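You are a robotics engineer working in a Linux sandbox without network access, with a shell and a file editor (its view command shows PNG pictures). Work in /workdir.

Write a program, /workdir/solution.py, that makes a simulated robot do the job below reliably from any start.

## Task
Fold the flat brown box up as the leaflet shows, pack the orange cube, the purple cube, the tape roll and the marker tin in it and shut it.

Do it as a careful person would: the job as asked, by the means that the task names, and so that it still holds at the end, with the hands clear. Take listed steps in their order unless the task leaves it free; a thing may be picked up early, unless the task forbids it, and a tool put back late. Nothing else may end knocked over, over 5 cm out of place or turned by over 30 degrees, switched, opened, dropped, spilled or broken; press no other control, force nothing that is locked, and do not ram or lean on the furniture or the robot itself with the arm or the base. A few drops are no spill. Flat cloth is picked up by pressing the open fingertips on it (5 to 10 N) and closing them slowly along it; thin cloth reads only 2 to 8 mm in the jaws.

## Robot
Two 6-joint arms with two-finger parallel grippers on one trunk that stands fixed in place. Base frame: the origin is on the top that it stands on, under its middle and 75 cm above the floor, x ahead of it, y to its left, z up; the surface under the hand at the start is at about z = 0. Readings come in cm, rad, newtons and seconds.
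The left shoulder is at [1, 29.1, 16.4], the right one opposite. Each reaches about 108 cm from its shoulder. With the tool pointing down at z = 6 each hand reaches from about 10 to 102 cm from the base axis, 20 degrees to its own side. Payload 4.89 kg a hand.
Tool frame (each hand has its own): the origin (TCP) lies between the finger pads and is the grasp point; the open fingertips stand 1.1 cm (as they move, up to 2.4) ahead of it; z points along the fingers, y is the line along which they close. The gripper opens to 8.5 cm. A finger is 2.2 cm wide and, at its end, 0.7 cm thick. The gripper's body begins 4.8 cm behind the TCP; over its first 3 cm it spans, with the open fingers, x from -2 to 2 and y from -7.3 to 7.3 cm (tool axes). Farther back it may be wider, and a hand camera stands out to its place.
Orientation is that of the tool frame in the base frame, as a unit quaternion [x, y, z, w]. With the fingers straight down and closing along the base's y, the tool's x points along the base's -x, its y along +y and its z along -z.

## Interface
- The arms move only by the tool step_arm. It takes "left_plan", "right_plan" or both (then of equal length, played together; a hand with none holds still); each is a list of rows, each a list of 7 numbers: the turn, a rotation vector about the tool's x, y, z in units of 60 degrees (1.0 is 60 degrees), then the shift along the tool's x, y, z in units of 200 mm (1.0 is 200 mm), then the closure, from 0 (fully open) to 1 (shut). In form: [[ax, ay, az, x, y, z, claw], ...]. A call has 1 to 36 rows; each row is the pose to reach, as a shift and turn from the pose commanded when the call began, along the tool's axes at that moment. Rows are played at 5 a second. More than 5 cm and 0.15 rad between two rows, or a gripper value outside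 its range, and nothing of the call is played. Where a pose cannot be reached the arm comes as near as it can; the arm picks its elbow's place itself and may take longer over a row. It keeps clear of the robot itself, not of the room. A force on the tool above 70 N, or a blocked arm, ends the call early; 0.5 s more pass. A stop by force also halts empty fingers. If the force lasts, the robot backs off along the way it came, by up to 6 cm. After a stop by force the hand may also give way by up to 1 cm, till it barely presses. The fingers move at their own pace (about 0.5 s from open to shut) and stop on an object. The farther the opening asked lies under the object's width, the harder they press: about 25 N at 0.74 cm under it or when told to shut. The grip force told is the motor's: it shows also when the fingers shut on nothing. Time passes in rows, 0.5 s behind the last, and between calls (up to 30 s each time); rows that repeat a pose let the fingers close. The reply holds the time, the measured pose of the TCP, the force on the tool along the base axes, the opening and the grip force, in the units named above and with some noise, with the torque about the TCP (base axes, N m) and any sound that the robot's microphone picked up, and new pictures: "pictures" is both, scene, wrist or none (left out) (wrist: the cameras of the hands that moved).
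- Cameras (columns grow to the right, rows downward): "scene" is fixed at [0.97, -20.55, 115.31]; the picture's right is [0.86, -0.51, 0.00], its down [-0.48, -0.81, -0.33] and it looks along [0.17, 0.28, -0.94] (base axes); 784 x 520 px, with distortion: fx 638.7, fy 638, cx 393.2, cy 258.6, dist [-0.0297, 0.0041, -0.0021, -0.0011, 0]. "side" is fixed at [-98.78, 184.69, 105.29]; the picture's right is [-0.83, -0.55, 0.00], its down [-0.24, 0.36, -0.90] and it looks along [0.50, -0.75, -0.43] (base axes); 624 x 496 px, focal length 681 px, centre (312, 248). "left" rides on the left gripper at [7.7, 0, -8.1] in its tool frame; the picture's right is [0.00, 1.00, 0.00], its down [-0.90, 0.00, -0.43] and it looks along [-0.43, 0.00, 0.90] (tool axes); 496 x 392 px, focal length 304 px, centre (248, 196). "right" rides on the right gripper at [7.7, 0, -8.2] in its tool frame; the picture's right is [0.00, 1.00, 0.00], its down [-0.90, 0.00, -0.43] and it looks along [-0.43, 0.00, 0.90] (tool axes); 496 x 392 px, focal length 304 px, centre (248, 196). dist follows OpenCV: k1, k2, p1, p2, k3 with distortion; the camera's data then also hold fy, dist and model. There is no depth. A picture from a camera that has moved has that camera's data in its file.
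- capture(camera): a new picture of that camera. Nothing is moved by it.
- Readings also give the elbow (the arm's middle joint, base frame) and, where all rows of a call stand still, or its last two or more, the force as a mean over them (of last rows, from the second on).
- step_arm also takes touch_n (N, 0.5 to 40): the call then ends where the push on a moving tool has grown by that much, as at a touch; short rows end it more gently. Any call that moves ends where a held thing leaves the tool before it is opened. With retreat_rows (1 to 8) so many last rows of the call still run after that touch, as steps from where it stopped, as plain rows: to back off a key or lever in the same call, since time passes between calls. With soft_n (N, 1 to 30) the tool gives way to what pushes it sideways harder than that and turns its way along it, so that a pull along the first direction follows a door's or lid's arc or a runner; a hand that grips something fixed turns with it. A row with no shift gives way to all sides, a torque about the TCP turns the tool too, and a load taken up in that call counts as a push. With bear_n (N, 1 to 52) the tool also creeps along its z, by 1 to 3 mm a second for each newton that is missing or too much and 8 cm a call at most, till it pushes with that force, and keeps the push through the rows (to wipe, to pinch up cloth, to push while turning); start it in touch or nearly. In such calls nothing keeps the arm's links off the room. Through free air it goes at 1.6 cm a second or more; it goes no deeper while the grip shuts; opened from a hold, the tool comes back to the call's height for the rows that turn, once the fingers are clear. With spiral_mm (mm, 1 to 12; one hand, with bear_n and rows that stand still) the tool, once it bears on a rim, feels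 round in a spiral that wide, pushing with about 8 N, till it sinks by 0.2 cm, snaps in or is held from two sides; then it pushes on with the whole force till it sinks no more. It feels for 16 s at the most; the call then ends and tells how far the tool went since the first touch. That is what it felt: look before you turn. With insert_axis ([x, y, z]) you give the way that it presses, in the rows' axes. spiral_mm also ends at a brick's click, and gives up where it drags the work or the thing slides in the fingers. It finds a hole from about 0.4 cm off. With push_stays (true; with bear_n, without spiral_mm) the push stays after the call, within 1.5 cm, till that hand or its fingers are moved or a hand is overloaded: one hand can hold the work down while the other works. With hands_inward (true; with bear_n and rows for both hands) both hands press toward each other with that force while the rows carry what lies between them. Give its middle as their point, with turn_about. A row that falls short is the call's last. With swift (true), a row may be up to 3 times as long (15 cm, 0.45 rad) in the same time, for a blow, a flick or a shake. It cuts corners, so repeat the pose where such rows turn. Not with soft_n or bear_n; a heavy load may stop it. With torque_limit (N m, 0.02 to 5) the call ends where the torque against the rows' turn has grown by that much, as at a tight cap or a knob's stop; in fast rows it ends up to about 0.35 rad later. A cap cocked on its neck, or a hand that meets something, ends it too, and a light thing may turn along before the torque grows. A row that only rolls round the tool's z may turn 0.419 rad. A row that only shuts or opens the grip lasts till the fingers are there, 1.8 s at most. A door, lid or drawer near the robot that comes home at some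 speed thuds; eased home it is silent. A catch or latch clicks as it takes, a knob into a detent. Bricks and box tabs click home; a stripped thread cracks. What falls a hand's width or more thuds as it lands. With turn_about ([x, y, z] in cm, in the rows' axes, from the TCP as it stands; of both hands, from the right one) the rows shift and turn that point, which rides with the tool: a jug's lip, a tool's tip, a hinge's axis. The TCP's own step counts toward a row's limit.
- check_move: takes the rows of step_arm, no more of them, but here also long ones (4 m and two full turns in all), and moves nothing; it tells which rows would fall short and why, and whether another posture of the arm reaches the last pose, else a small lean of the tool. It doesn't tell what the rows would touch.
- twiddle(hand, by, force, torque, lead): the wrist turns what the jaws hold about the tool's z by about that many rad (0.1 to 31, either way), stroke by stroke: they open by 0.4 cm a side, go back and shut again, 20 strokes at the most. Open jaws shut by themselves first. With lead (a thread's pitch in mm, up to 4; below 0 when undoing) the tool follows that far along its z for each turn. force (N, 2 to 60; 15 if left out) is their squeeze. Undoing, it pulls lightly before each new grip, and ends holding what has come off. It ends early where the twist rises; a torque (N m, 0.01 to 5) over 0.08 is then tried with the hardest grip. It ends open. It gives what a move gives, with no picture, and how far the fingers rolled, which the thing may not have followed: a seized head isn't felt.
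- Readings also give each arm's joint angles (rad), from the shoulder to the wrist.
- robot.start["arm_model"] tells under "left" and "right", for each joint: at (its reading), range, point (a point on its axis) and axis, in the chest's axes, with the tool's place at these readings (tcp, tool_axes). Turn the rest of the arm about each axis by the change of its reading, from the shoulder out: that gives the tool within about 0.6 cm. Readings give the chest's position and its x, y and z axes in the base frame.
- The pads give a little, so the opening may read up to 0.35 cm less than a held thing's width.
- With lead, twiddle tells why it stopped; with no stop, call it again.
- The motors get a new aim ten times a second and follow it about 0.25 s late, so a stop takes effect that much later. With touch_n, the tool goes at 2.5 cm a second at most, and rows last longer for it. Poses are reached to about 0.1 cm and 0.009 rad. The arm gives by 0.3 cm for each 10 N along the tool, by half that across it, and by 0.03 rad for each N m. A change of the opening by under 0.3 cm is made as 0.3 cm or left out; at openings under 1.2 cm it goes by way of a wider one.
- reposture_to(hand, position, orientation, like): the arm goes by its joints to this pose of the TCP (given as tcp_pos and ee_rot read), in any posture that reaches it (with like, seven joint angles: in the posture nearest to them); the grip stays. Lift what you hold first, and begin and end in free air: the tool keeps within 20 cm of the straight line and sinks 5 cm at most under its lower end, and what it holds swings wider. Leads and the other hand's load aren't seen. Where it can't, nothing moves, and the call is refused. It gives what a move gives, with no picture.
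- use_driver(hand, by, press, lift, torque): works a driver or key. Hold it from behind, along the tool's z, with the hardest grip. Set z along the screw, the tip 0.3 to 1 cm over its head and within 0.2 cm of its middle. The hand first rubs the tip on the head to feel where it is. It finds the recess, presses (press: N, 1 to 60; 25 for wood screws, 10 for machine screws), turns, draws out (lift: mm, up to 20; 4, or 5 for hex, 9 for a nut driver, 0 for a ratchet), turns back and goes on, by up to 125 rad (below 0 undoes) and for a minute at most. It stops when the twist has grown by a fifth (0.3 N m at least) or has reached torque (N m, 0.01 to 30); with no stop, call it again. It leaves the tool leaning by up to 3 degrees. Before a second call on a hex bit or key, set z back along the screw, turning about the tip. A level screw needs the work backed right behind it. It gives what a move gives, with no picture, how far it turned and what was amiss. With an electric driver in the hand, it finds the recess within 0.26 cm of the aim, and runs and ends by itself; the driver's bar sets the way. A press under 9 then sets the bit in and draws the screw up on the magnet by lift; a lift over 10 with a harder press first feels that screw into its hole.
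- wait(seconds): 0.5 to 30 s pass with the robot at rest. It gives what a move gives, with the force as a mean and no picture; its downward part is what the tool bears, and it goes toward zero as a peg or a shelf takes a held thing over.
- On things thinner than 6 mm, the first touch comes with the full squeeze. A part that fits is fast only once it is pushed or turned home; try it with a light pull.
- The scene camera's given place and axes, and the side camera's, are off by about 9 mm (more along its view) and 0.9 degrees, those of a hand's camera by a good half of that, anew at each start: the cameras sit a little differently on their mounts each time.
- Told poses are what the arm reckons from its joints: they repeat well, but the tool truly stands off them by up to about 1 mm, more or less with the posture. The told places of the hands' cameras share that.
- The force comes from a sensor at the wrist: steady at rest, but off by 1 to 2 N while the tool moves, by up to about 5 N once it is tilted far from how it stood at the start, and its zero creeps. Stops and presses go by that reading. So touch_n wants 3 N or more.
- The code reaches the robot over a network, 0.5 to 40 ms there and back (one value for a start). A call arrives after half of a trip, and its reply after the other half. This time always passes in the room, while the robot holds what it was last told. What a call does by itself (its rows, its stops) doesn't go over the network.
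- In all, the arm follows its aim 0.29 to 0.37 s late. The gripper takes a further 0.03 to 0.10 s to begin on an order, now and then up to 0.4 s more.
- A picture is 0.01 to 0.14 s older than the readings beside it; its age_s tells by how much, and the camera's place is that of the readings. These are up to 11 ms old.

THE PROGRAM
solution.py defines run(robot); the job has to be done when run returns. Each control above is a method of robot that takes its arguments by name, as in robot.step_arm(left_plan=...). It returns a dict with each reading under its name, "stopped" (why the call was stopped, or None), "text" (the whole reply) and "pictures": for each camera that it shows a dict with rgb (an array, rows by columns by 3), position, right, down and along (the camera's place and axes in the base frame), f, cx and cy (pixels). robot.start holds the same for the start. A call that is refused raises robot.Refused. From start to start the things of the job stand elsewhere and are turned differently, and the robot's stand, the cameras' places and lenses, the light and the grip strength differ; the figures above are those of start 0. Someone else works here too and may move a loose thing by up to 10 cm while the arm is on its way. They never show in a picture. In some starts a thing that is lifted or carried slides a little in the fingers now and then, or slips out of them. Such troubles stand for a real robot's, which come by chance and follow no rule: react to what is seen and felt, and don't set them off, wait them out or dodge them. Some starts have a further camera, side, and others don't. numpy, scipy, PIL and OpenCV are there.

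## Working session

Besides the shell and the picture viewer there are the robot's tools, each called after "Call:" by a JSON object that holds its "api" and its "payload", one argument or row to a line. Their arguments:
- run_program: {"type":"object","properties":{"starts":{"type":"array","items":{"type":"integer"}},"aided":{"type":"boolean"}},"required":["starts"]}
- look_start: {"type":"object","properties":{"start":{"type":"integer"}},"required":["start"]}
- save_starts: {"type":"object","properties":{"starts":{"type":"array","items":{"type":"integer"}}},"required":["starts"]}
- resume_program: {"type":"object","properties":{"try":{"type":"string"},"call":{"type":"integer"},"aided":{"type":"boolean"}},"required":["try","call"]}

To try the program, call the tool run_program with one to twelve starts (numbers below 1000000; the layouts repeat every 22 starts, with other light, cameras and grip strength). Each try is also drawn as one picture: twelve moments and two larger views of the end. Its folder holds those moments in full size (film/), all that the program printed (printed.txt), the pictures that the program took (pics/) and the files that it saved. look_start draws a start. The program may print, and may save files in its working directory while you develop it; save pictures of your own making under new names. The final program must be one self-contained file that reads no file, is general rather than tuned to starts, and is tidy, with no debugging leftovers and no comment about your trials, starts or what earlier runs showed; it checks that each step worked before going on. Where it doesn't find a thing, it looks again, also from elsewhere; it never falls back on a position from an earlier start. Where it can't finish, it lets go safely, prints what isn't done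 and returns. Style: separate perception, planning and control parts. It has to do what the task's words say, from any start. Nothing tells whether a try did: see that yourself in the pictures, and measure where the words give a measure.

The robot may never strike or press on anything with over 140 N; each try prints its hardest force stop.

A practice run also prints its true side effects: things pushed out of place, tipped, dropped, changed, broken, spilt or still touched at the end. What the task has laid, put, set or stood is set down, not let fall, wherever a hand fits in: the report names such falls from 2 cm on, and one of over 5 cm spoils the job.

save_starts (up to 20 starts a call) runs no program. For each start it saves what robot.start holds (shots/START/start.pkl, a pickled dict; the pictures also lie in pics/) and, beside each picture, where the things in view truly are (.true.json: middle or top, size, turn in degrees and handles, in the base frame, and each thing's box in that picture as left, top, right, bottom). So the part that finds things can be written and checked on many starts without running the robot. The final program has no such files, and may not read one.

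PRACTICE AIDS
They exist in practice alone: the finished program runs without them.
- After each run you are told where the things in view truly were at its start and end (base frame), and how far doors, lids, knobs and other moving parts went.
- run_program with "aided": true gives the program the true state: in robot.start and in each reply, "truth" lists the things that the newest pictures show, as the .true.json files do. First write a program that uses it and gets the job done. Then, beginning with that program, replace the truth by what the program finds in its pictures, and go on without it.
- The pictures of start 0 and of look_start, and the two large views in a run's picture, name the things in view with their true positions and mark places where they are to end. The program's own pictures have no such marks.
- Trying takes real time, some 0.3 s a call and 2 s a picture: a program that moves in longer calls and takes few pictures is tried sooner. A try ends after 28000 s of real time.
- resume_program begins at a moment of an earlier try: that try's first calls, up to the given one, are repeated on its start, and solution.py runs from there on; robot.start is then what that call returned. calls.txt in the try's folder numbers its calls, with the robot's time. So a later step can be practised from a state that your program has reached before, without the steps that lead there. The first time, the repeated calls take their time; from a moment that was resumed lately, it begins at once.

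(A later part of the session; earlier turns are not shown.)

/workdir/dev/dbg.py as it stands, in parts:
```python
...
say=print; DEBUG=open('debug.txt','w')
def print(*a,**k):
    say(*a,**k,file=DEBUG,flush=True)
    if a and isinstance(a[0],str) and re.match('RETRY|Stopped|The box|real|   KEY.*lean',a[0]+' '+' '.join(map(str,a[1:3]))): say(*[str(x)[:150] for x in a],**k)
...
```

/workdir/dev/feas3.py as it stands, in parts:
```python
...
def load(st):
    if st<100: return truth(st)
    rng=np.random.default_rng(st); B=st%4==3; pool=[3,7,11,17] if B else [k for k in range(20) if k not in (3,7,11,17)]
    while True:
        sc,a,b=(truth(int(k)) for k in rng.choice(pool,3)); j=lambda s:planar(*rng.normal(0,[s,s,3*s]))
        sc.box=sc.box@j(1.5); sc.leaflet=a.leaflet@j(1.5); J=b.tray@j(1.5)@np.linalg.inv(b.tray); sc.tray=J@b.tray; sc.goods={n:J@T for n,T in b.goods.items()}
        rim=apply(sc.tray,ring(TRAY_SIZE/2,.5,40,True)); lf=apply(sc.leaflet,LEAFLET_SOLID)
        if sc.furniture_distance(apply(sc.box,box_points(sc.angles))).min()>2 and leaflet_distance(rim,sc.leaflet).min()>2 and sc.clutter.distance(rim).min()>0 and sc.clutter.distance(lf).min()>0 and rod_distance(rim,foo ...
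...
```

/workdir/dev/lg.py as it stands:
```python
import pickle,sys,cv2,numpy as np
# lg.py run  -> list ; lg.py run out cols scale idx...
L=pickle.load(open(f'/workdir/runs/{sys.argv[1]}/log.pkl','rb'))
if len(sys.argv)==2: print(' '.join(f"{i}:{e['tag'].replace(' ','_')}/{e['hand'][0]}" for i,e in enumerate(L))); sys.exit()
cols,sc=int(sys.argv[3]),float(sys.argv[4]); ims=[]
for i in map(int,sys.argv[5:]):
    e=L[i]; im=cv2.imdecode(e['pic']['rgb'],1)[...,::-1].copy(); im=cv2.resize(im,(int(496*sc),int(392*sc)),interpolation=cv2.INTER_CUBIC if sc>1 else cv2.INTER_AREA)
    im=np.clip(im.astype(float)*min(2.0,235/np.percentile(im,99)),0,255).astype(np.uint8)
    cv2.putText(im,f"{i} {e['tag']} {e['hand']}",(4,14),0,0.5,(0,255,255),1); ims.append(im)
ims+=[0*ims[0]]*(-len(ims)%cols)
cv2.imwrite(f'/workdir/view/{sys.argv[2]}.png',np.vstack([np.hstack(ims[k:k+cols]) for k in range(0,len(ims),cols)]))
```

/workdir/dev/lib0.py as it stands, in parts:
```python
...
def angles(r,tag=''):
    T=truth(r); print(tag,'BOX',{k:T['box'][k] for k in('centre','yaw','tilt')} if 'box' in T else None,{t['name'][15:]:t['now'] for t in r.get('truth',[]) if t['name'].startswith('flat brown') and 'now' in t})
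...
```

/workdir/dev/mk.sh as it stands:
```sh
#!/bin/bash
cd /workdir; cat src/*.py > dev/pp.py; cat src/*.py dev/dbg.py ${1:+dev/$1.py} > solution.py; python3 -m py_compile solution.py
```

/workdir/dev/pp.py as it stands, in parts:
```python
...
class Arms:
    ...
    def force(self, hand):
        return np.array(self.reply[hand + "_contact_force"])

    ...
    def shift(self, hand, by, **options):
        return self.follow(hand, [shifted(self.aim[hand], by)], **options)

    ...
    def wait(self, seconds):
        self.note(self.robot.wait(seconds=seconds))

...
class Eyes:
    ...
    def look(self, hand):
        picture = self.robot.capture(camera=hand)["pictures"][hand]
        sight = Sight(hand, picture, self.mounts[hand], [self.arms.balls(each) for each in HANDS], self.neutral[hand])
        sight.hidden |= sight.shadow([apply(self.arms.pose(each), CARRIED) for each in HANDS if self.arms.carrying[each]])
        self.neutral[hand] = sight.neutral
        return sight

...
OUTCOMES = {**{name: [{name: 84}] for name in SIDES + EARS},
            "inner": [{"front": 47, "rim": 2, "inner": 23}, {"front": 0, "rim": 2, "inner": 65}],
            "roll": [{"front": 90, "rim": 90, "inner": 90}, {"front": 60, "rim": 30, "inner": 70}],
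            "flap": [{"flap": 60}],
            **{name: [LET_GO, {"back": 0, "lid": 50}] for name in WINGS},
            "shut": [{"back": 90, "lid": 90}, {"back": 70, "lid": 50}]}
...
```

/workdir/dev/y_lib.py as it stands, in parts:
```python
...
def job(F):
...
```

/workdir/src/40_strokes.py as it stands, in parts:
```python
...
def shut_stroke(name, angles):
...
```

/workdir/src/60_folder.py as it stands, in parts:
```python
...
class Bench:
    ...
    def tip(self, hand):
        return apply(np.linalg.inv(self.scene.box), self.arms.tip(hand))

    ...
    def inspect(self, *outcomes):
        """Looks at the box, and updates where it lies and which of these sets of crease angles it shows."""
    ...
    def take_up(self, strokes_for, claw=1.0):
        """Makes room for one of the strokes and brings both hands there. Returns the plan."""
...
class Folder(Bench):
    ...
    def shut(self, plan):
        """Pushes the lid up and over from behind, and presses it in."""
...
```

Call:
{"api": "resume_program", "payload": {
  "try": "086_start8",
  "call": 462,
  "aided": true
}}

```text
start 8: the program ran to its end; ended at 1159 s after 31 calls; force stops 0; side effects: none; picture: runs/098_start8/film.png
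truly, at the start (base frame, cm): flat brown box middle [10.9, 21.5, 0.2], turned -23.0 degrees; orange cube middle [1.5, -16.3, 2.1], turned 23.0 degrees; flat brown box inside top [11.0, 21.6, 0.3], turned -23.0 degrees; purple cube middle [10.6, -13.7, 2.1], turned 11.0 degrees; marker tin middle [13.5, -23.8, 1.9], turned 16.0 degrees; test lamp switch middle [41.7, -41.1, 3.0], turned to 7.0 degrees (shut -7.0, open 7.0); violet test lamp middle [43.6, -38.6, 4.2], turned 142.0 degrees; tracker power switch middle [44.5, -55.0, 5.1], turned to -7.0 degrees (shut -7.0, open 7.0); flat box leaflet middle [47.3, 18.7, 13.3], turned -84.0 degrees; log key middle [44.5, -60.0, 4.8], slid to -0.0 (shut 0.0, open 0.5); blue marker box middle [66.5, -47.0, 3.4], turned -102.0 degrees; mailer box lid middle [74.0, 5.3, 7.5], turned to -0.0 degrees (shut 0.0, open 125.0); large mailer box middle [77.2, 5.2, 4.1], turned -91.0 degrees
truly, at the end (base frame, cm): flat brown box middle [28.9, -11.8, 0.2], turned 14.0 degrees; orange cube middle [26.2, -16.4, 2.0], turned 44.0 degrees; flat brown box inside top [28.8, -11.6, 0.3], turned 14.0 degrees; purple cube middle [33.5, -14.6, 2.0], turned 59.0 degrees; tape roll middle [24.4, -9.1, 1.3], turned 13.0 degrees; marker tin middle [31.5, -7.4, 1.8], turned -90.0 degrees; flat brown box lid flap middle [30.6, -18.6, 11.3], turned to 103.2 degrees (shut 90.0, open 0.0); flat brown box wall top middle [31.2, -21.1, 5.2], turned to 89.9 degrees (shut 90.0, open 0.0); flat brown box front wall middle [31.3, -21.4, 2.7], turned to 89.4 degrees (shut 90.0, open 0.0); flat brown box inner wall middle [31.2, -20.7, 2.7], turned to 89.2 degrees (shut 90.0, open 0.0); flat brown box lid middle [28.4, -9.9, 9.2], turned to 69.7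 degrees (shut 90.0, open 0.0); flat brown box right lid wing middle [37.4, -8.8, 7.6], turned to 87.5 degrees (shut 90.0, open 0.0); flat brown box right side middle [38.0, -9.4, 2.7], turned to 89.4 degrees (shut 90.0, open 0.0); flat brown box left lid wing middle [19.9, -13.3, 7.6], turned to 87.5 degrees (shut 90.0, open 0.0); violet test lamp middle [43.6, -38.6, 4.2], turned 142.0 degrees; flat brown box left side middle [19.7, -14.2, 2.7], turned to 89.4 degrees (shut 90.0, open 0.0)
truly, parts that move: test lamp switch turns from -7 (shut) to 7 (open) degrees: 7 at the start, 7 to 7 on the way, 7 at the end; tracker power switch turns from -7 (shut) to 7 (open) degrees: -7 at the start, -7 to -7 on the way, -7 at the end; log key slides from 0 (shut) to 5 (open) mm: -0 at the start, -0 to -0 on the way, -0 at the end; mailer box lid turns from 0 (shut) to 125 (open) degrees: -0 at the start, -0 to -0 on the way, -0 at the end; flat brown box wall top turns from 90 (shut) to 0 (open) degrees: 90.1 at the start, 89.9 to 90.1 on the way, 89.9 at the end; flat brown box front wall turns from 90 (shut) to 0 (open) degrees: 89.4 at the start, 89.4 to 89.4 on the way, 89.4 at the end; flat brown box inner wall turns from 90 (shut) to 0 (open) degrees: 89.1 at the start, 89.1 to 89.2 on the way, 89.2 at the end; flat brown box lid flap turns from 90 (shut) to 0 (open) degrees: 104.2 at the start, 103.2 to 104.2 on the way, 103.2 at the end
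done
real 105.10036659240723
```

```bash
cd /workdir && cut -c1-200 runs/098_start8/debug.txt | tail -n +6 | head -70; python3 dev/lg.py 093_start39 | cut -c1000-; grep -n "plan shut" -B3 -A3 runs/093_start39/debug.txt
```

```text
   confirm 0.96 0.86 79.0 0.13 0.0
      T confirm_box Lwing=87.1 err=(-0.0, -0.0, 0, 0) lid=29.8
   push [ 1.7 11.2  4.1] F [-0.7  1.5  1. ] w 0.0 call 473
      T push LBE=89.4 RBE=89.4 back=86.7 err=(-0.1, 0.2, 1, 0) lid=43.1
   push [ 1.8 14.5  2.6] F [-0.1 -1.5  1. ] w 0.0 call 475
      T push LBE=86.8 RBE=86.8 back=53.6 err=(-0.1, 0.1, 1, 0)
   push [ 1.8 14.5  5.1] F [-0.4 -1.3 -0.2] w 0.0 call 477
      T push err=(-0.1, 0.1, 1, 0)
   push [ 1.5 11.6  8. ] F [-0.2 -0.6 -0.1] w 0.0 call 479
      T push back=66.0 err=(-0.1, 0.1, 1, 0) lid=48.1
   push [1.3 7.9 8.5] F [-0.   0.2  0.9] w 0.0 call 481
      T push LBE=88.9 RBE=88.9 back=80.0 err=(-0.1, 0.1, 1, 0) lid=59.0
   push [1.3 4.9 7.9] F [-0.5 -0.8  1.1] w 0.0 call 483
      T push back=84.9 err=(-0.1, 0.1, 1, 0) lid=71.6
   push [ 1.3 -5.2  5.6] F [-0.  -0.9  1.6] w 0.0 call 485
      T push back=90.2 err=(-0.1, 0.1, 1, 0) lid=90.1
   shut [ 1.3 -5.2  5.1] F [-0.9 -1.5  2.4] w 0.0 call 488
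      T shut RFE=89.6 err=(-0.1, 0.1, 1, 0) lid=92.0
   view left 0.77 0
   fit 1.0 0.97 113.5 {'back': 84, 'lid': 70}
     = find_box True call 493 log 11 ([28.8, -11.9], 15)
      T find_box err=(-0.1, -0.1, 1, 0) lid=69.7
real 105.10036659240723
rm_box/r 73:put/r 74:take/r 75:confirm_box/r 76:put/r 77:count_goods/r 78:confirm_box/l 79:inspect/l 80:confirm_box/l 81:confirm_box/r 82:check/l 83:check/l 84:check/l 85:check/l 86:check/l 87:check/l 88:inspect/l
251-   fit 1.0 0.88 117.0 {}
252-     = find_box True call 438 log 79 ([21.1, -6.9], 15)
253-      T find_box back=40.3 err=(0.1, 0.1, 0, 0) lid=19.4
254:plan shut left 1.5 1.3 off 2 z [-0.  -0.2 -1. ] t 1074
255-   confirm 1.0 0.86 110.0 0.17 0.4
256-      T confirm_box err=(0.1, 0.2, 0, 0)
257-   push [ 2.1 14.1  5.4] F [ 0.4 -0.6  0.6] w 0.0 call 445
```

```bash
cd /workdir && for f in $(grep -l "^   shut \[" runs/*/debug.txt); do echo "== $f"; grep -oE "[LR]wing=[-0-9.]+" $f | tail -6 | tr '\n' ' '; echo; grep -A7 "^   shut \[" $f | grep -E "T |shut|fit|SOUND" | cut -c1-150 | head -8; done 2>&1 | tail -100; ls runs/098_start8 runs/093_start39
```

```text
== runs/086_start11/debug.txt
Lwing=146.1 Lwing=85.8 Rwing=148.2 Rwing=87.2 Lwing=87.9 
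   shut [ 2.  -5.1  5.2] F [-1.1 -0.1  1.6] w 0.0 call 442
      T shut Lwing=87.9 err=(0.0, 0.5, 0, 0) lid=90.8
   fit 1.0 0.96 84.5 {'back': 90, 'lid': 90}
      T find_box err=(0.0, -0.1, 0, 0)
The box is folded, packed and shut.
== runs/086_start9/debug.txt
Rwing=148.3 Lwing=144.2 Rwing=87.4 Lwing=84.6 Lwing=87.8 
   shut [-2.5 -5.   5.4] F [-0.6  0.2  3.2] w 0.0 call 479
      T shut Lwing=87.8 err=(0.1, 0.2, 0, 0) lid=90.7
   fit 1.0 0.84 92.5 {'back': 90, 'lid': 90}
      T find_box err=(0.1, 0.1, 0, 0)
== runs/088_start8/debug.txt
Rwing=87.3 Lwing=87.1 
   shut [ 2.2 -5.3  5.6] F [-0.8 -1.   0.9] w 0.0 call 480
      T shut err=(-0.0, 0.5, 1, 0)
   fit 1.0 0.87 96.5 {'back': 47, 'lid': 41}
      T find_box err=(-0.0, -0.2, 1, 0) lid=42.5
plan shut left 1.7 1.5 off 2 z [-0.  -0.2 -1. ] t 1141
   shut [ 2.  -5.2  5.4] F [-0.4 -0.9  1.1] w 0.0 call 502
      T shut err=(-0.0, 0.5, 0, 0)
   fit 1.0 0.95 90.0 {'back': 89, 'lid': 90}
== runs/089_start8/debug.txt
Rwing=87.3 Lwing=87.1 
   shut [ 2.2 -5.3  4.9] F [-2.1  1.3 11.5] w 0.0 call 497
      T shut err=(-0.0, 0.5, 1, 0) lid=92.5
   fit 1.0 0.96 88.0 {'back': 87, 'lid': 90}
      T find_box err=(0.0, -0.2, 0, 0)
== runs/091_start8/debug.txt
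Rwing=87.2 Lwing=87.0 
   shut [-2.  -5.1  5. ] F [-0.8 -1.4  0.9] w 0.0 call 517
      T shut err=(-0.1, 0.1, 0, 0) lid=92.4
   fit 1.0 0.95 90.5 {'back': 89, 'lid': 90}
      T find_box err=(0.0, -0.2, 0, 0)
== runs/093_start20/debug.txt
Rwing=144.2 Lwing=143.5 Rwing=84.0 Lwing=83.5 Rwing=87.2 Lwing=87.8 
   shut [ 1.8 -5.1  5. ] F [-0.9  0.3 -0.1] w 0.0 call 442
      T shut err=(0.0, 0.2, 1, 0) lid=91.9
   fit 0.95 0.96 77.5 {'back': 90, 'lid': 90}
      T find_box err=(0.1, 0.1, 0, 0)
The box is folded, packed and shut.
== runs/093_start34/debug.txt
Lwing=79.9 Lwing=77.7 Lwing=47.7 Lwing=19.1 Lwing=-19.5 Lwing=3.5 
   shut [-2.1 -5.   5.5] F [ 0.5 -0.6  1.6] w 0.0 call 470
      T shut err=(0.1, 0.1, 0, 0)
   fit 0.63 0.9 109.0 {'back': 89, 'lid': 40}
      T find_box Lwing=3.5 err=(0.1, -0.0, 0, 0) lid=79.9
   fit 0.77 0.93 222.0 {'back': 89, 'lid': 41}
== runs/093_start38/debug.txt
Lwing=144.4 Rwing=83.8 Lwing=84.4 Rwing=86.2 Lwing=87.8 Rwing=87.9 
   shut [ 2.2 -5.1  5. ] F [-0.1 -0.3  1.1] w 0.0 call 477
      T shut err=(0.1, 0.1, 1, 0) lid=91.9
   fit 1.0 0.95 100.5 {'back': 89, 'lid': 89}
      T find_box err=(0.0, 0.1, 0, 0)
The box is folded, packed and shut.
== runs/093_start39/debug.txt
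Rwing=145.6 Lwing=145.9 Rwing=85.3 Lwing=85.6 Rwing=87.4 Lwing=87.8 
   shut [ 2.1 -5.1  5. ] F [ 0.6 -1.1  1.3] w 0.0 call 456
      T shut err=(0.1, 0.2, 0, 0) lid=91.8
   fit 1.0 0.96 87.5 {'back': 90, 'lid': 90}
      T find_box err=(0.1, -0.1, 0, 0)
The box is folded, packed and shut.
== runs/098_start8/debug.txt
Rwing=87.3 Lwing=87.1 
   shut [ 1.3 -5.2  5.1] F [-0.9 -1.5  2.4] w 0.0 call 488
      T shut RFE=89.6 err=(-0.1, 0.1, 1, 0) lid=92.0
   fit 1.0 0.97 113.5 {'back': 84, 'lid': 70}
      T find_box err=(-0.1, -0.1, 1, 0) lid=69.7
runs/093_start39:
calls.pkl
calls.txt
debug.txt
film
film.png
log.pkl
pics
printed.txt
solution.py

runs/098_start8:
calls.pkl
calls.txt
debug.txt
film
film.png
log.pkl
pics
printed.txt
solution.py
```

View /workdir/runs/098_start8/film.png

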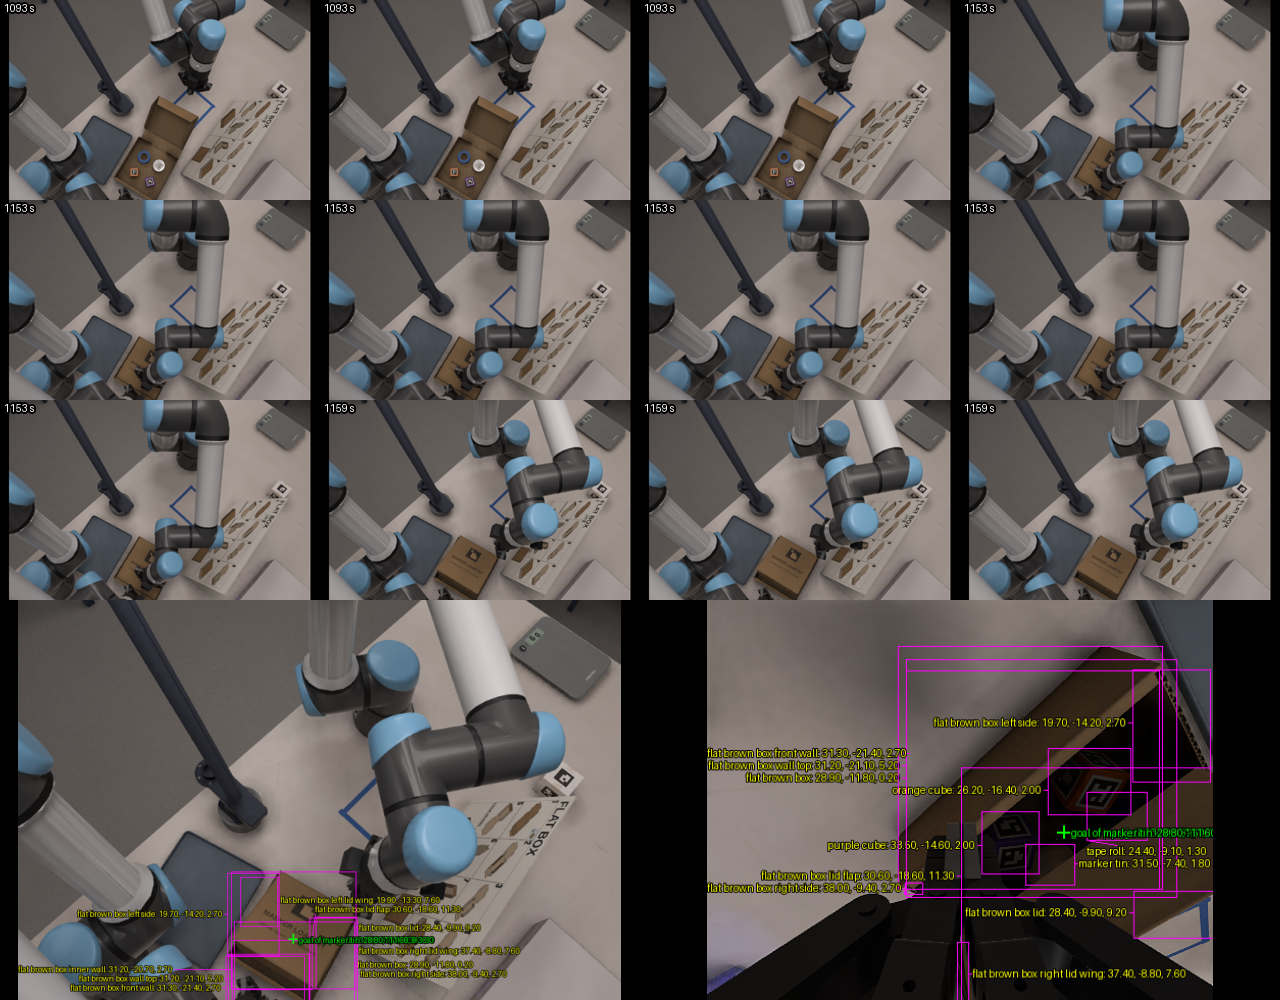

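```bash
cd /workdir && cat > dev/s1.py <<'EOF'
import pickle,sys,re
for r in sys.argv[1:]:
    L=pickle.load(open(f'/workdir/runs/{r}/log.pkl','rb')); print('==',r)
    for e in L[-4:]:
        print('  ',e['tag'],e['call'],round(e['reply']['time_s']),{t['name'][15:].replace('right ','R').replace('left ','L'):t['now'] for t in e['truth'] or [] if t['name'].startswith('flat brown') and 'now' in t})
    C=pickle.load(open(f'/workdir/runs/{r}/calls.pkl','rb'))
    print('   ',[(k,r_.get('heard')) for k,n,o,r_ in C[-25:] if r_.get('heard')])
EOF
python3 dev/s1.py 098_start8 091_start8 089_start8 093_start39 093_start38 093_start20 086_start9 086_start11 093_start34 2>&1; tail -12 runs/098_start8/calls.txt | cut -c1-250; cat runs/089_start8/debug.txt | tail -32 | cut -c1-200
```

```text
== 098_start8
   check 484 1138 {'wall top': 90.0, 'front wall': 89.4, 'inner wall': 89.2, 'lid': 71.6, 'lid flap': 103.6, 'back wall': 84.9, 'Rlid wing': 87.4, 'Rback ear': 89.2, 'Lback ear': 89.2, 'Rside': 89.3}
   check 486 1144 {'wall top': 90.0, 'front wall': 89.4, 'inner wall': 89.2, 'lid flap': 103.3, 'lid': 90.1, 'Rlid wing': 87.8, 'Rside': 89.3, 'Llid wing': 87.8, 'Lside': 89.2, 'back wall': 90.2}
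   check 489 1153 {'wall top': 90.0, 'front wall': 89.4, 'inner wall': 89.2, 'lid flap': 103.3, 'Rfront ear': 89.6, 'lid': 92.0, 'Rlid wing': 87.9, 'Rside': 89.5, 'Llid wing': 87.9, 'Lside': 89.5}
   inspect 493 1159 {'lid flap': 103.2, 'wall top': 89.9, 'front wall': 89.4, 'inner wall': 89.2, 'lid': 69.7, 'Rlid wing': 87.5, 'Rside': 89.4, 'Llid wing': 87.5, 'Lside': 89.4}
    []
== 091_start8
   check 513 1195 {'wall top': 90.0, 'front wall': 89.4, 'inner wall': 89.2, 'lid': 71.6, 'lid flap': 103.6, 'back wall': 84.9, 'Llid wing': 87.3, 'Lback ear': 89.2, 'Lside': 89.2, 'Rback ear': 89.2}
   check 515 1201 {'wall top': 90.0, 'front wall': 89.4, 'inner wall': 89.2, 'lid flap': 103.3, 'lid': 90.4, 'Llid wing': 87.8, 'Lside': 89.2, 'Rlid wing': 87.8, 'Rside': 89.3, 'back wall': 89.8}
   check 518 1210 {'wall top': 90.0, 'front wall': 89.4, 'inner wall': 89.2, 'lid flap': 103.3, 'lid': 92.4, 'Llid wing': 87.9, 'Lside': 89.5, 'Rlid wing': 87.9, 'Rside': 89.5, 'back wall': 89.9}
   inspect 522 1218 {'wall top': 90.0, 'front wall': 89.4, 'inner wall': 89.2, 'lid flap': 103.3, 'lid': 92.4, 'Llid wing': 87.9, 'Lside': 89.5, 'Rlid wing': 87.9, 'Rside': 89.5}
    [(486, 'thud')]
== 089_start8
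   wait 495 1142 {'wall top': 90.0, 'front wall': 89.4, 'inner wall': 89.2, 'lid flap': 103.3, 'lid': 92.7, 'Rlid wing': 87.9, 'Rside': 89.5, 'Llid wing': 87.9, 'Lside': 89.5, 'back wall': 89.7}
   wait 497 1143 {'wall top': 90.0, 'front wall': 89.4, 'inner wall': 89.2, 'lid flap': 103.3, 'lid': 92.5, 'Rlid wing': 87.9, 'Rside': 89.5, 'Llid wing': 87.9, 'Lside': 89.5, 'back wall': 89.8}
   check 498 1143 {'wall top': 90.0, 'front wall': 89.4, 'inner wall': 89.2, 'lid flap': 103.3, 'lid': 92.5, 'Rlid wing': 87.9, 'Rside': 89.5, 'Llid wing': 87.9, 'Lside': 89.5, 'back wall': 89.8}
   inspect 502 1151 {'wall top': 90.0, 'front wall': 89.4, 'inner wall': 89.2, 'lid flap': 103.3, 'lid': 92.5, 'Rlid wing': 87.9, 'Rside': 89.5, 'Llid wing': 87.9, 'Lside': 89.5}
    []
== 093_start39
   check 452 1108 {'wall top': 87.0, 'front wall': 89.4, 'inner wall': 92.2, 'lid': 64.8, 'Rfront ear': 89.6, 'lid flap': 103.6, 'back wall': 90.5, 'Rlid wing': 87.4, 'Lfront ear': 89.6, 'Rback ear': 90.0}
   check 454 1114 {'wall top': 87.0, 'front wall': 89.4, 'inner wall': 92.2, 'lid flap': 103.3, 'Rfront ear': 89.6, 'lid': 90.2, 'Lfront ear': 89.6, 'Rlid wing': 87.8, 'Rside': 89.3, 'Llid wing': 87.8}
   check 457 1122 {'wall top': 86.9, 'front wall': 89.4, 'inner wall': 92.2, 'lid flap': 103.3, 'Rfront ear': 89.6, 'lid': 91.8, 'Lfront ear': 89.6, 'Rlid wing': 87.9, 'Rside': 89.5, 'Llid wing': 87.9}
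   inspect 461 1129 {'wall top': 86.9, 'front wall': 89.4, 'inner wall': 92.2, 'Rfront ear': 89.6, 'lid flap': 103.3, 'Lfront ear': 89.6, 'lid': 91.8, 'Rlid wing': 87.9, 'Rside': 89.5}
    []
== 093_start38
   check 473 1109 {'wall top': 90.4, 'front wall': 89.4, 'inner wall': 88.8, 'lid': 64.4, 'Rfront ear': 89.6, 'lid flap': 103.6, 'back wall': 90.5, 'Rlid wing': 87.6, 'Lfront ear': 89.6, 'Rback ear': 90.0}
   check 475 1114 {'wall top': 90.4, 'front wall': 89.4, 'inner wall': 88.8, 'lid flap': 103.3, 'Rfront ear': 89.6, 'lid': 89.9, 'Lfront ear': 89.6, 'Rlid wing': 87.9, 'Rside': 89.5, 'Llid wing': 87.8}
   check 478 1123 {'wall top': 90.4, 'front wall': 89.4, 'inner wall': 88.8, 'lid flap': 103.3, 'Rfront ear': 89.6, 'lid': 91.9, 'Lfront ear': 89.6, 'Rlid wing': 87.9, 'Rside': 89.5, 'Llid wing': 87.9}
   inspect 482 1130 {'wall top': 90.4, 'front wall': 89.4, 'inner wall': 88.8, 'Rfront ear': 89.6, 'lid flap': 103.3, 'Lfront ear': 89.6, 'lid': 91.9, 'Rlid wing': 87.9, 'Rside': 89.5, 'Llid wing': 87.9}
    []
== 093_start20
   check 438 1024 {'wall top': 90.1, 'front wall': 89.4, 'inner wall': 89.1, 'Rfront ear': 89.6, 'lid': 64.2, 'lid flap': 103.6, 'back wall': 90.5, 'Rlid wing': 87.2, 'Rback ear': 90.0, 'Lfront ear': 89.6}
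   check 440 1029 {'wall top': 90.1, 'front wall': 89.4, 'inner wall': 89.1, 'lid flap': 103.3, 'Rfront ear': 89.6, 'lid': 90.0, 'Rlid wing': 87.8, 'Lfront ear': 89.6, 'Rside': 89.2, 'Llid wing': 87.8}
   check 443 1038 {'wall top': 90.1, 'front wall': 89.4, 'inner wall': 89.1, 'Rfront ear': 89.6, 'lid flap': 103.3, 'lid': 91.9, 'Rlid wing': 87.9, 'Lfront ear': 89.6, 'Rside': 89.5, 'Llid wing': 87.9}
   inspect 447 1045 {'wall top': 90.1, 'front wall': 89.4, 'inner wall': 89.1, 'Rfront ear': 89.6, 'lid flap': 103.3, 'Lfront ear': 89.6, 'lid': 91.9, 'Rlid wing': 87.9, 'Rside': 89.5, 'Llid wing': 87.9}
    []
== 086_start9
   confirm_box 471 1130 {'wall top': 89.5, 'front wall': 89.4, 'inner wall': 89.7, 'Lfront ear': 89.6, 'lid flap': 104.1, 'Rfront ear': 89.6, 'Lside': 89.2, 'lid': 20.2, 'Rside': 89.8, 'Llid wing': 84.5}
   confirm_box 472 1130 {'wall top': 89.5, 'front wall': 89.4, 'inner wall': 89.7, 'Lfront ear': 89.6, 'lid flap': 104.1, 'Rfront ear': 89.6, 'Lside': 89.2, 'lid': 20.2, 'Rside': 89.8, 'Llid wing': 84.5}
   check 480 1153 {'wall top': 89.5, 'front wall': 89.4, 'inner wall': 89.7, 'lid flap': 103.3, 'Lfront ear': 89.6, 'lid': 90.7, 'Rfront ear': 89.6, 'Llid wing': 87.8, 'Lside': 89.3, 'Rlid wing': 87.9}
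   inspect 484 1160 {'wall top': 89.5, 'front wall': 89.4, 'inner wall': 89.7, 'lid flap': 103.3, 'Lfront ear': 89.6, 'Rfront ear': 89.6, 'lid': 90.7, 'Lside': 89.3, 'Rlid wing': 87.9, 'Rside': 89.8}
    []
== 086_start11
   confirm_box 434 989 {'wall top': 89.9, 'front wall': 89.4, 'inner wall': 89.3, 'Rfront ear': 89.6, 'lid flap': 104.1, 'Lfront ear': 89.6, 'Rside': 89.7, 'lid': 22.0, 'Lside': 89.2}
   confirm_box 435 989 {'wall top': 89.9, 'front wall': 89.4, 'inner wall': 89.3, 'Rfront ear': 89.6, 'lid flap': 104.1, 'Lfront ear': 89.6, 'Rside': 89.7, 'lid': 22.0, 'Lside': 89.2}
   check 443 1012 {'wall top': 89.8, 'front wall': 89.4, 'inner wall': 89.3, 'lid flap': 103.3, 'Rfront ear': 89.6, 'lid': 90.8, 'Lfront ear': 89.6, 'Rlid wing': 87.9, 'Rside': 89.7, 'Llid wing': 87.9}
   inspect 447 1018 {'wall top': 89.8, 'front wall': 89.4, 'inner wall': 89.3, 'lid flap': 103.3, 'Rfront ear': 89.6, 'Lfront ear': 89.6, 'lid': 90.9, 'Rlid wing': 87.9, 'Rside': 89.7}
    []
== 093_start34
   inspect 491 1157 {'lid': 79.9, 'lid flap': 103.3, 'Rlid wing': 87.8, 'Llid wing': 3.5, 'wall top': 91.1, 'back wall': 86.1, 'Rside': 89.8, 'Rback ear': 89.4, 'Lback ear': 89.3, 'Rfront ear': 89.6}
   inspect 493 1162 {'lid flap': 103.3, 'lid': 79.9, 'Llid wing': 3.5, 'wall top': 91.1, 'Lfront ear': 89.6, 'inner wall': 88.1, 'Rlid wing': 87.8, 'front wall': 89.4, 'Lside': 89.2, 'Rfront ear': 89.6}
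   inspect 495 1167 {'lid': 79.9, 'lid flap': 103.3, 'Rlid wing': 87.8, 'Llid wing': 3.5, 'wall top': 91.1, 'back wall': 86.1, 'Rside': 89.8, 'Rback ear': 89.4, 'Lback ear': 89.3, 'Rfront ear': 89.6}
   inspect 497 1173 {'lid flap': 103.3, 'lid': 79.9, 'Rlid wing': 87.8, 'Llid wing': 3.5, 'wall top': 91.1, 'Rside': 89.8, 'Rfront ear': 89.6, 'Lfront ear': 89.6, 'inner wall': 88.1, 'front wall': 89.4}
    []
482 1135.8 s capture
483 1138.1 s step_arm
484 1138.1 s capture
485 1143.8 s step_arm
486 1143.8 s capture
487 1146.1 s step_arm
488 1152.6 s wait
489 1152.6 s capture
490 1154.2 s step_arm
491 1155.7 s step_arm
492 1159.2 s step_arm
493 1159.2 s capture
plan shut left 1.7 1.5 off 2 z [-0.  -0.2 -1. ] t 1094
   confirm 1.0 0.88 114.5 0.21 0.3
      T confirm_box LFE=89.6 Lside=89.2 Rside=89.3 Rwing=87.3 err=(-0.1, -0.0, 0, 0) flap=104.2 front=89.4 inner=89.1 lid=29.8 rim=90.1
   push [ 2.1 14.   5.5] F [-1.  -0.4  1.4] w 0.0 call 470
      T push LBE=85.5 Lwing=87.1 RBE=85.6 back=42.2 err=(-0.0, 0.5, 1, 0) lid=57.8
   push [ 2.1 11.5  7.9] F [-0.2 -0.5 -0.3] w 0.0 call 472
      T push LBE=87.4 RBE=87.4 back=60.7 err=(-0.0, 0.5, 1, 0) lid=53.8
   push [2.1 7.7 8.6] F [-0.9  0.9  0.5] w 0.0 call 474
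      T push LBE=92.0 back=78.5 err=(-0.0, 0.5, 1, 0) lid=58.0
   push [2.1 4.9 8. ] F [-0.7 -0.3  0.7] w 0.0 call 476
      T push LBE=89.2 RBE=89.2 back=84.5 err=(-0.0, 0.5, 1, 0) lid=69.7
   push [ 2.2 -5.2  5.6] F [-0.4 -1.   1.4] w 0.0 call 478
      T push back=89.4 err=(-0.0, 0.5, 1, 0) lid=90.3
deep [ 2.22 -5.21  5.51] [-0.2 -1.4  1.5] None {'lid flap': 103.3, 'lid': 90.7, 'back wall': 89.4}
deep [ 2.19 -5.21  5.4 ] [-0.3 -1.3  1.8] None {'lid flap': 103.3, 'lid': 91.2, 'back wall': 89.4}
deep [ 2.2  -5.23  5.25] [-0.2 -1.7  1.6] None {'lid flap': 103.3, 'lid': 91.8, 'back wall': 89.5}
deep [ 2.2  -5.22  5.17] [-0.6 -1.6  1.2] None {'lid flap': 103.3, 'lid': 92.1, 'back wall': 89.5}
deep [ 2.2  -5.23  5.03] [-0.8 -1.3  1.5] None {'lid flap': 103.3, 'lid': 92.8, 'back wall': 89.5}
deep [ 2.22 -5.27  4.98] [-1.3 -0.5  2.9] None {'lid flap': 103.3, 'lid': 92.8, 'back wall': 89.5}
deep [ 2.23 -5.27  4.97] [-1.2 -0.5  4.8] None {'lid flap': 103.3, 'lid': 92.8, 'back wall': 89.5}
deep [ 2.22 -5.28  4.96] [0.  1.2 7. ] None {'lid flap': 103.3, 'lid': 92.7, 'back wall': 89.7}
deep [ 2.22 -5.29  4.94] [-2.4  0.7 11.5] None {'lid flap': 103.3, 'lid': 92.5, 'back wall': 89.8}
   shut [ 2.2 -5.3  4.9] F [-2.1  1.3 11.5] w 0.0 call 497
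      T shut err=(-0.0, 0.5, 1, 0) lid=92.5
   view left 0.77 0
   fit 1.0 0.96 88.0 {'back': 87, 'lid': 90}
     = find_box True call 502 log 17 ([28.9, -12.4], 14)
      T find_box err=(0.0, -0.2, 0, 0)
real 59.958061933517456
```

```bash
cd /workdir && python3 dev/lg.py 098_start8; grep -n "" runs/098_start8/calls.txt | sed -n '1,3p;486,490p' | cut -c1-200; cat > dev/t_shut3.py <<'EOF'
def go(job):
    arms=job.arms
    def wd(h,by):
        for k in range(6):
            arms.shift(h,np.asarray(by)*(0.04 if k<4 else 0.4),settle=2); job.eyes.look(h)
            print('up',h,job.tip(h).round(2),arms.force(h),arms.reply.get('heard'),{t['name'][15:]:t.get('now') for t in arms.robot.last['truth'] if t['name'][15:] in('lid','back wall','lid flap','left lid wing','right lid wing')})
    arms.withdraw=wd
    job.inspect({'back':job.scene.angles['back'],'lid':job.scene.angles['lid']})
    job.shut(job.take_up(lambda:[shut_stroke('shut',job.scene.angles)])); job.inspect(*OUTCOMES['shut']); say('done')
EOF
python3 dev/res.py 086_start8 84 t_shut3 && bash dev/mk.sh state
```

```text
0:inspect/l 1:confirm_box/l 2:confirm_box/r 3:check/l 4:check/l 5:check/l 6:check/l 7:check/l 8:check/l 9:check/l 10:check/l 11:inspect/l
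1:1 1.3 s step_arm
2:2 3.0 s step_arm
3:3 8.6 s step_arm
486:486 1143.8 s capture
487:487 1146.1 s step_arm
488:488 1152.6 s wait
489:489 1152.6 s capture
490:490 1154.2 s step_arm
resume at call 462 confirm_box
```

Call:
{"api": "resume_program", "payload": {
  "try": "086_start8",
  "call": 462,
  "aided": true
}}

```text
start 8: the program ran to its end; ended at 1172 s after 53 calls; force stops 0; side effects: none; picture: runs/099_start8/film.png
truly, at the start (base frame, cm): flat brown box middle [10.9, 21.5, 0.2], turned -23.0 degrees; orange cube middle [1.5, -16.3, 2.1], turned 23.0 degrees; flat brown box inside top [11.0, 21.6, 0.3], turned -23.0 degrees; purple cube middle [10.6, -13.7, 2.1], turned 11.0 degrees; marker tin middle [13.5, -23.8, 1.9], turned 16.0 degrees; test lamp switch middle [41.7, -41.1, 3.0], turned to 7.0 degrees (shut -7.0, open 7.0); violet test lamp middle [43.6, -38.6, 4.2], turned 142.0 degrees; tracker power switch middle [44.5, -55.0, 5.1], turned to -7.0 degrees (shut -7.0, open 7.0); flat box leaflet middle [47.3, 18.7, 13.3], turned -84.0 degrees; log key middle [44.5, -60.0, 4.8], slid to -0.0 (shut 0.0, open 0.5); blue marker box middle [66.5, -47.0, 3.4], turned -102.0 degrees; mailer box lid middle [74.0, 5.3, 7.5], turned to -0.0 degrees (shut 0.0, open 125.0); large mailer box middle [77.2, 5.2, 4.1], turned -91.0 degrees
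truly, at the end (base frame, cm): flat brown box middle [28.8, -11.9, 0.2], turned 14.0 degrees; orange cube middle [26.2, -16.5, 2.0], turned 44.0 degrees; flat brown box inside top [28.8, -11.7, 0.3], turned 14.0 degrees; purple cube middle [33.5, -14.6, 2.0], turned 59.0 degrees; tape roll middle [24.4, -9.1, 1.3], turned 13.0 degrees; marker tin middle [31.5, -7.5, 1.8], turned -90.0 degrees; flat brown box lid flap middle [30.6, -18.7, 11.2], turned to 103.2 degrees (shut 90.0, open 0.0); flat brown box wall top middle [31.2, -21.2, 5.2], turned to 89.9 degrees (shut 90.0, open 0.0); flat brown box front wall middle [31.3, -21.5, 2.7], turned to 89.4 degrees (shut 90.0, open 0.0); flat brown box inner wall middle [31.1, -20.8, 2.7], turned to 89.3 degrees (shut 90.0, open 0.0); flat brown box lid middle [28.4, -10.0, 9.2], turned to 70.1 degrees (shut 90.0, open 0.0); flat brown box right lid wing middle [37.4, -8.9, 7.5], turned to 87.5 degrees (shut 90.0, open 0.0); flat brown box right side middle [38.0, -9.5, 2.7], turned to 89.4 degrees (shut 90.0, open 0.0); flat brown box left lid wing middle [19.9, -13.4, 7.5], turned to 87.5 degrees (shut 90.0, open 0.0); violet test lamp middle [43.6, -38.6, 4.2], turned 142.0 degrees; flat brown box left side middle [19.7, -14.2, 2.7], turned to 89.4 degrees (shut 90.0, open 0.0)
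truly, parts that move: test lamp switch turns from -7 (shut) to 7 (open) degrees: 7 at the start, 7 to 7 on the way, 7 at the end; tracker power switch turns from -7 (shut) to 7 (open) degrees: -7 at the start, -7 to -7 on the way, -7 at the end; log key slides from 0 (shut) to 5 (open) mm: -0 at the start, -0 to -0 on the way, -0 at the end; mailer box lid turns from 0 (shut) to 125 (open) degrees: -0 at the start, -0 to -0 on the way, -0 at the end; flat brown box wall top turns from 90 (shut) to 0 (open) degrees: 90.1 at the start, 89.9 to 90.1 on the way, 89.9 at the end; flat brown box front wall turns from 90 (shut) to 0 (open) degrees: 89.4 at the start, 89.4 to 89.4 on the way, 89.4 at the end; flat brown box inner wall turns from 90 (shut) to 0 (open) degrees: 89.1 at the start, 89.1 to 89.3 on the way, 89.3 at the end; flat brown box lid flap turns from 90 (shut) to 0 (open) degrees: 104.2 at the start, 103.2 to 104.2 on the way, 103.2 at the end
done
real 132.6508252620697
```

```bash
cd /workdir && cut -c1-200 runs/099_start8/debug.txt | tail -n 24
```

```text
      T push LBE=88.8 RBE=88.9 back=79.8 err=(0.0, 0.2, 1, 0) lid=58.8
   push [1.4 4.9 7.9] F [-0.5 -0.6  1.4] w 0.0 call 483
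      T push back=85.0 err=(0.0, 0.2, 1, 0) lid=71.9
   push [ 1.5 -5.1  5.5] F [-0.3 -1.7  1.9] w 0.0 call 485
      T push back=90.2 err=(0.0, 0.2, 1, 0) lid=90.4
   shut [ 1.5 -5.1  5.1] F [-0.6 -1.2  2.5] w 0.0 call 488
      T shut RFE=89.6 err=(0.0, 0.2, 1, 0) lid=92.1
up left [ 1.48 -5.1   5.39] [-0.2 -1.2  0.9] None {'lid flap': 103.3, 'lid': 91.8, 'right lid wing': 87.9, 'left lid wing': 87.9, 'back wall': 89.5}
up left [ 1.49 -5.11  5.59] [ 0.  -1.7  0.2] None {'lid flap': 103.3, 'lid': 91.8, 'right lid wing': 87.9, 'left lid wing': 87.9, 'back wall': 89.1}
up left [ 1.49 -5.1   5.89] [ 0.  -1.6  0.1] None {'lid flap': 103.3, 'lid': 91.8, 'right lid wing': 87.9, 'left lid wing': 87.9, 'back wall': 88.6}
up left [ 1.47 -5.11  6.19] [ 0.2 -1.5  0.2] None {'lid flap': 103.3, 'lid': 91.8, 'right lid wing': 87.8, 'left lid wing': 87.8, 'back wall': 88.2}
up left [ 1.46 -5.1   9.  ] [ 0.  -1.6  0.2] None {'lid flap': 103.2, 'lid': 80.5, 'right lid wing': 87.7, 'left lid wing': 87.7, 'back wall': 86.3}
up left [ 1.42 -5.12 11.79] [-0.2 -1.4  0.3] None {'lid flap': 103.2, 'lid': 72.9, 'right lid wing': 87.5, 'left lid wing': 87.5, 'back wall': 85.1}
up right [  1.98 -11.47   2.84] [-0.5  1.1 -0.9] None {'lid flap': 103.2, 'lid': 72.9, 'right lid wing': 87.5, 'left lid wing': 87.5, 'back wall': 85.1}
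up right [  1.89 -11.5    3.06] [-0.3  1.2 -0.9] None {'lid flap': 103.2, 'lid': 72.9, 'right lid wing': 87.5, 'left lid wing': 87.5, 'back wall': 85.1}
up right [  1.95 -11.58   3.37] [-0.6  1.1 -1.4] None {'lid flap': 103.2, 'lid': 72.9, 'right lid wing': 87.5, 'left lid wing': 87.5}
up right [  1.91 -11.67   3.64] [-0.1  0.9 -1. ] None {'lid flap': 103.2, 'lid': 72.9, 'right lid wing': 87.5, 'left lid wing': 87.5}
up right [  1.91 -12.5    6.45] [-0.6  1.  -1.4] None {'lid flap': 103.2, 'lid': 72.9, 'right lid wing': 87.5, 'left lid wing': 87.5}
up right [  1.94 -13.3    9.23] [-0.2  1.1 -1.1] None {'lid flap': 103.2, 'lid': 72.9, 'right lid wing': 87.5, 'left lid wing': 87.5, 'back wall': 85.1}
   view left 0.77 0
   fit 1.0 0.97 114.0 {'back': 84, 'lid': 70}
     = find_box True call 515 log 23 ([28.8, -12.0], 14)
      T find_box err=(-0.0, -0.1, 0, 0) lid=70.1
real 132.6508252620697
```

```bash
cd /workdir && cat > dev/t_watch.py <<'EOF'
def watch(job,h,n=8,dt=8):
    for k in range(n):
        job.eyes.look(h)
        print('watch',round(job.arms.reply['time_s']),{t['name'][15:]:(t.get('now'),t['centre'][2]) for t in job.arms.robot.last['truth'] if t['name'][15:] in('lid','back wall','lid flap','left lid wing','right lid wing')})
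        job.arms.wait(dt)
def go(job):
    watch(job,'left'); say('done')
EOF
python3 dev/res.py 093_start39 88 t_watch && bash dev/mk.sh state
```

```text
resume at call 461 inspect
```

Call:
{"api": "resume_program", "payload": {
  "try": "093_start39",
  "call": 461,
  "aided": true
}}

```text
start 39: the program ran to its end; ended at 1199 s after 17 calls; force stops 0; side effects: none; picture: runs/100_start39/film.png
truly, at the start (base frame, cm): flat brown box middle [13.3, -19.8, 0.2], turned -19.0 degrees; orange cube middle [10.8, -65.5, 2.1], turned 38.0 degrees; flat brown box inside top [13.4, -19.7, 0.3], turned -19.0 degrees; purple cube middle [18.8, -60.6, 2.1], turned 26.0 degrees; tape roll middle [16.2, -74.5, 1.4], turned 31.0 degrees; marker tin middle [24.2, -69.6, 1.9], turned 31.0 degrees; test lamp switch middle [41.7, -86.1, 3.0], turned to 7.0 degrees (shut -7.0, open 7.0); violet test lamp middle [43.6, -83.6, 4.2], turned 142.0 degrees; goods tray middle [17.6, -67.8, 0.7], turned 31.0 degrees; flat box leaflet middle [45.7, -20.7, 13.3], turned -87.0 degrees; tracker power switch middle [44.5, -100.0, 5.1], turned to -7.0 degrees (shut -7.0, open 7.0); flat brown box right lid wing middle [31.7, -0.1, 0.2], turned to 0.0 degrees (shut 90.0, open 0.0); small white box middle [48.1, 10.1, 3.4], turned -90.0 degrees; flat brown box right back ear middle [28.6, -12.0, 0.2], turned to 0.0 degrees (shut 90.0, open 0.0); log key middle [44.5, -105.0, 4.8], slid to -0.0 (shut 0.0, open 0.5); flat brown box lid middle [21.2, 3.2, 0.2], turned to 0.0 degrees (shut 90.0, open 0.0)
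truly, at the end (base frame, cm): flat brown box middle [21.0, -6.9, 0.2], turned 15.0 degrees; orange cube middle [16.5, -4.3, 2.0], turned -105.0 degrees; flat brown box inside top [21.0, -6.8, 0.3], turned 15.0 degrees; tape roll middle [23.8, -2.2, 1.3], turned -167.0 degrees; marker tin middle [25.6, -9.4, 1.8], turned -90.0 degrees; flat brown box wall top middle [23.5, -16.2, 5.2], turned to 86.9 degrees (shut 90.0, open 0.0); flat brown box front wall middle [23.6, -16.5, 2.7], turned to 89.4 degrees (shut 90.0, open 0.0); flat brown box inner wall middle [23.4, -15.9, 2.7], turned to 92.2 degrees (shut 90.0, open 0.0); flat brown box right front ear middle [29.8, -14.5, 2.7], turned to 89.6 degrees (shut 90.0, open 0.0); flat brown box lid flap middle [23.2, -15.0, 2.5], turned to 103.3 degrees (shut 90.0, open 0.0); flat brown box left front ear middle [17.2, -17.9, 2.7], turned to 89.6 degrees (shut 90.0, open 0.0); flat brown box lid middle [20.9, -6.5, 4.8], turned to 91.8 degrees (shut 90.0, open 0.0); flat brown box right lid wing middle [29.7, -4.4, 2.8], turned to 87.9 degrees (shut 90.0, open 0.0); flat brown box right side middle [30.1, -4.5, 2.7], turned to 89.5 degrees (shut 90.0, open 0.0); flat box leaflet middle [45.7, -20.7, 13.3], turned -87.0 degrees; flat brown box left lid wing middle [12.2, -9.1, 2.8], turned to 87.9 degrees (shut 90.0, open 0.0)
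truly, parts that move: test lamp switch turns from -7 (shut) to 7 (open) degrees: 7 at the start, 7 to 7 on the way, 7 at the end; tracker power switch turns from -7 (shut) to 7 (open) degrees: -7 at the start, -7 to -7 on the way, -7 at the end; flat brown box right lid wing turns from 90 (shut) to 0 (open) degrees: 0 at the start, 0 to 147.8 on the way, 87.9 at the end; flat brown box right back ear turns from 90 (shut) to 0 (open) degrees: 0 at the start, -17.3 to 143.9 on the way, 90 at the end; log key slides from 0 (shut) to 5 (open) mm: -0 at the start, -0 to -0 on the way, -0 at the end; flat brown box lid turns from 90 (shut) to 0 (open) degrees: 0 at the start, -3.1 to 115.8 on the way, 91.8 at the end; calibration key slides from 0 (shut) to 5 (open) mm: -0 at the start, -0 to -0 on the way, -0 at the end; record key slides from 0 (shut) to 5 (open) mm: -0 at the start, -0 to -0 on the way, -0 at the end
done
real 50.07557535171509
```

```bash
cd /workdir; cut -c1-200 runs/100_start39/debug.txt | tail -n 24
```

```text
watch 1130 {'lid flap': (103.3, 2.5), 'lid': (91.8, 4.8), 'right lid wing': (87.9, 2.8)}
watch 1139 {'lid flap': (103.3, 2.5), 'lid': (91.8, 4.8), 'right lid wing': (87.9, 2.8)}
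watch 1148 {'lid flap': (103.3, 2.5), 'lid': (91.8, 4.8), 'right lid wing': (87.9, 2.8)}
watch 1156 {'lid flap': (103.3, 2.5), 'lid': (91.8, 4.8), 'right lid wing': (87.9, 2.8)}
watch 1165 {'lid flap': (103.3, 2.5), 'lid': (91.8, 4.8), 'right lid wing': (87.9, 2.8)}
watch 1173 {'lid flap': (103.3, 2.5), 'lid': (91.8, 4.8), 'right lid wing': (87.9, 2.8)}
watch 1182 {'lid flap': (103.3, 2.5), 'lid': (91.8, 4.8), 'right lid wing': (87.9, 2.8)}
watch 1190 {'lid flap': (103.3, 2.5), 'lid': (91.8, 4.8), 'right lid wing': (87.9, 2.8)}
real 50.07557535171509
```

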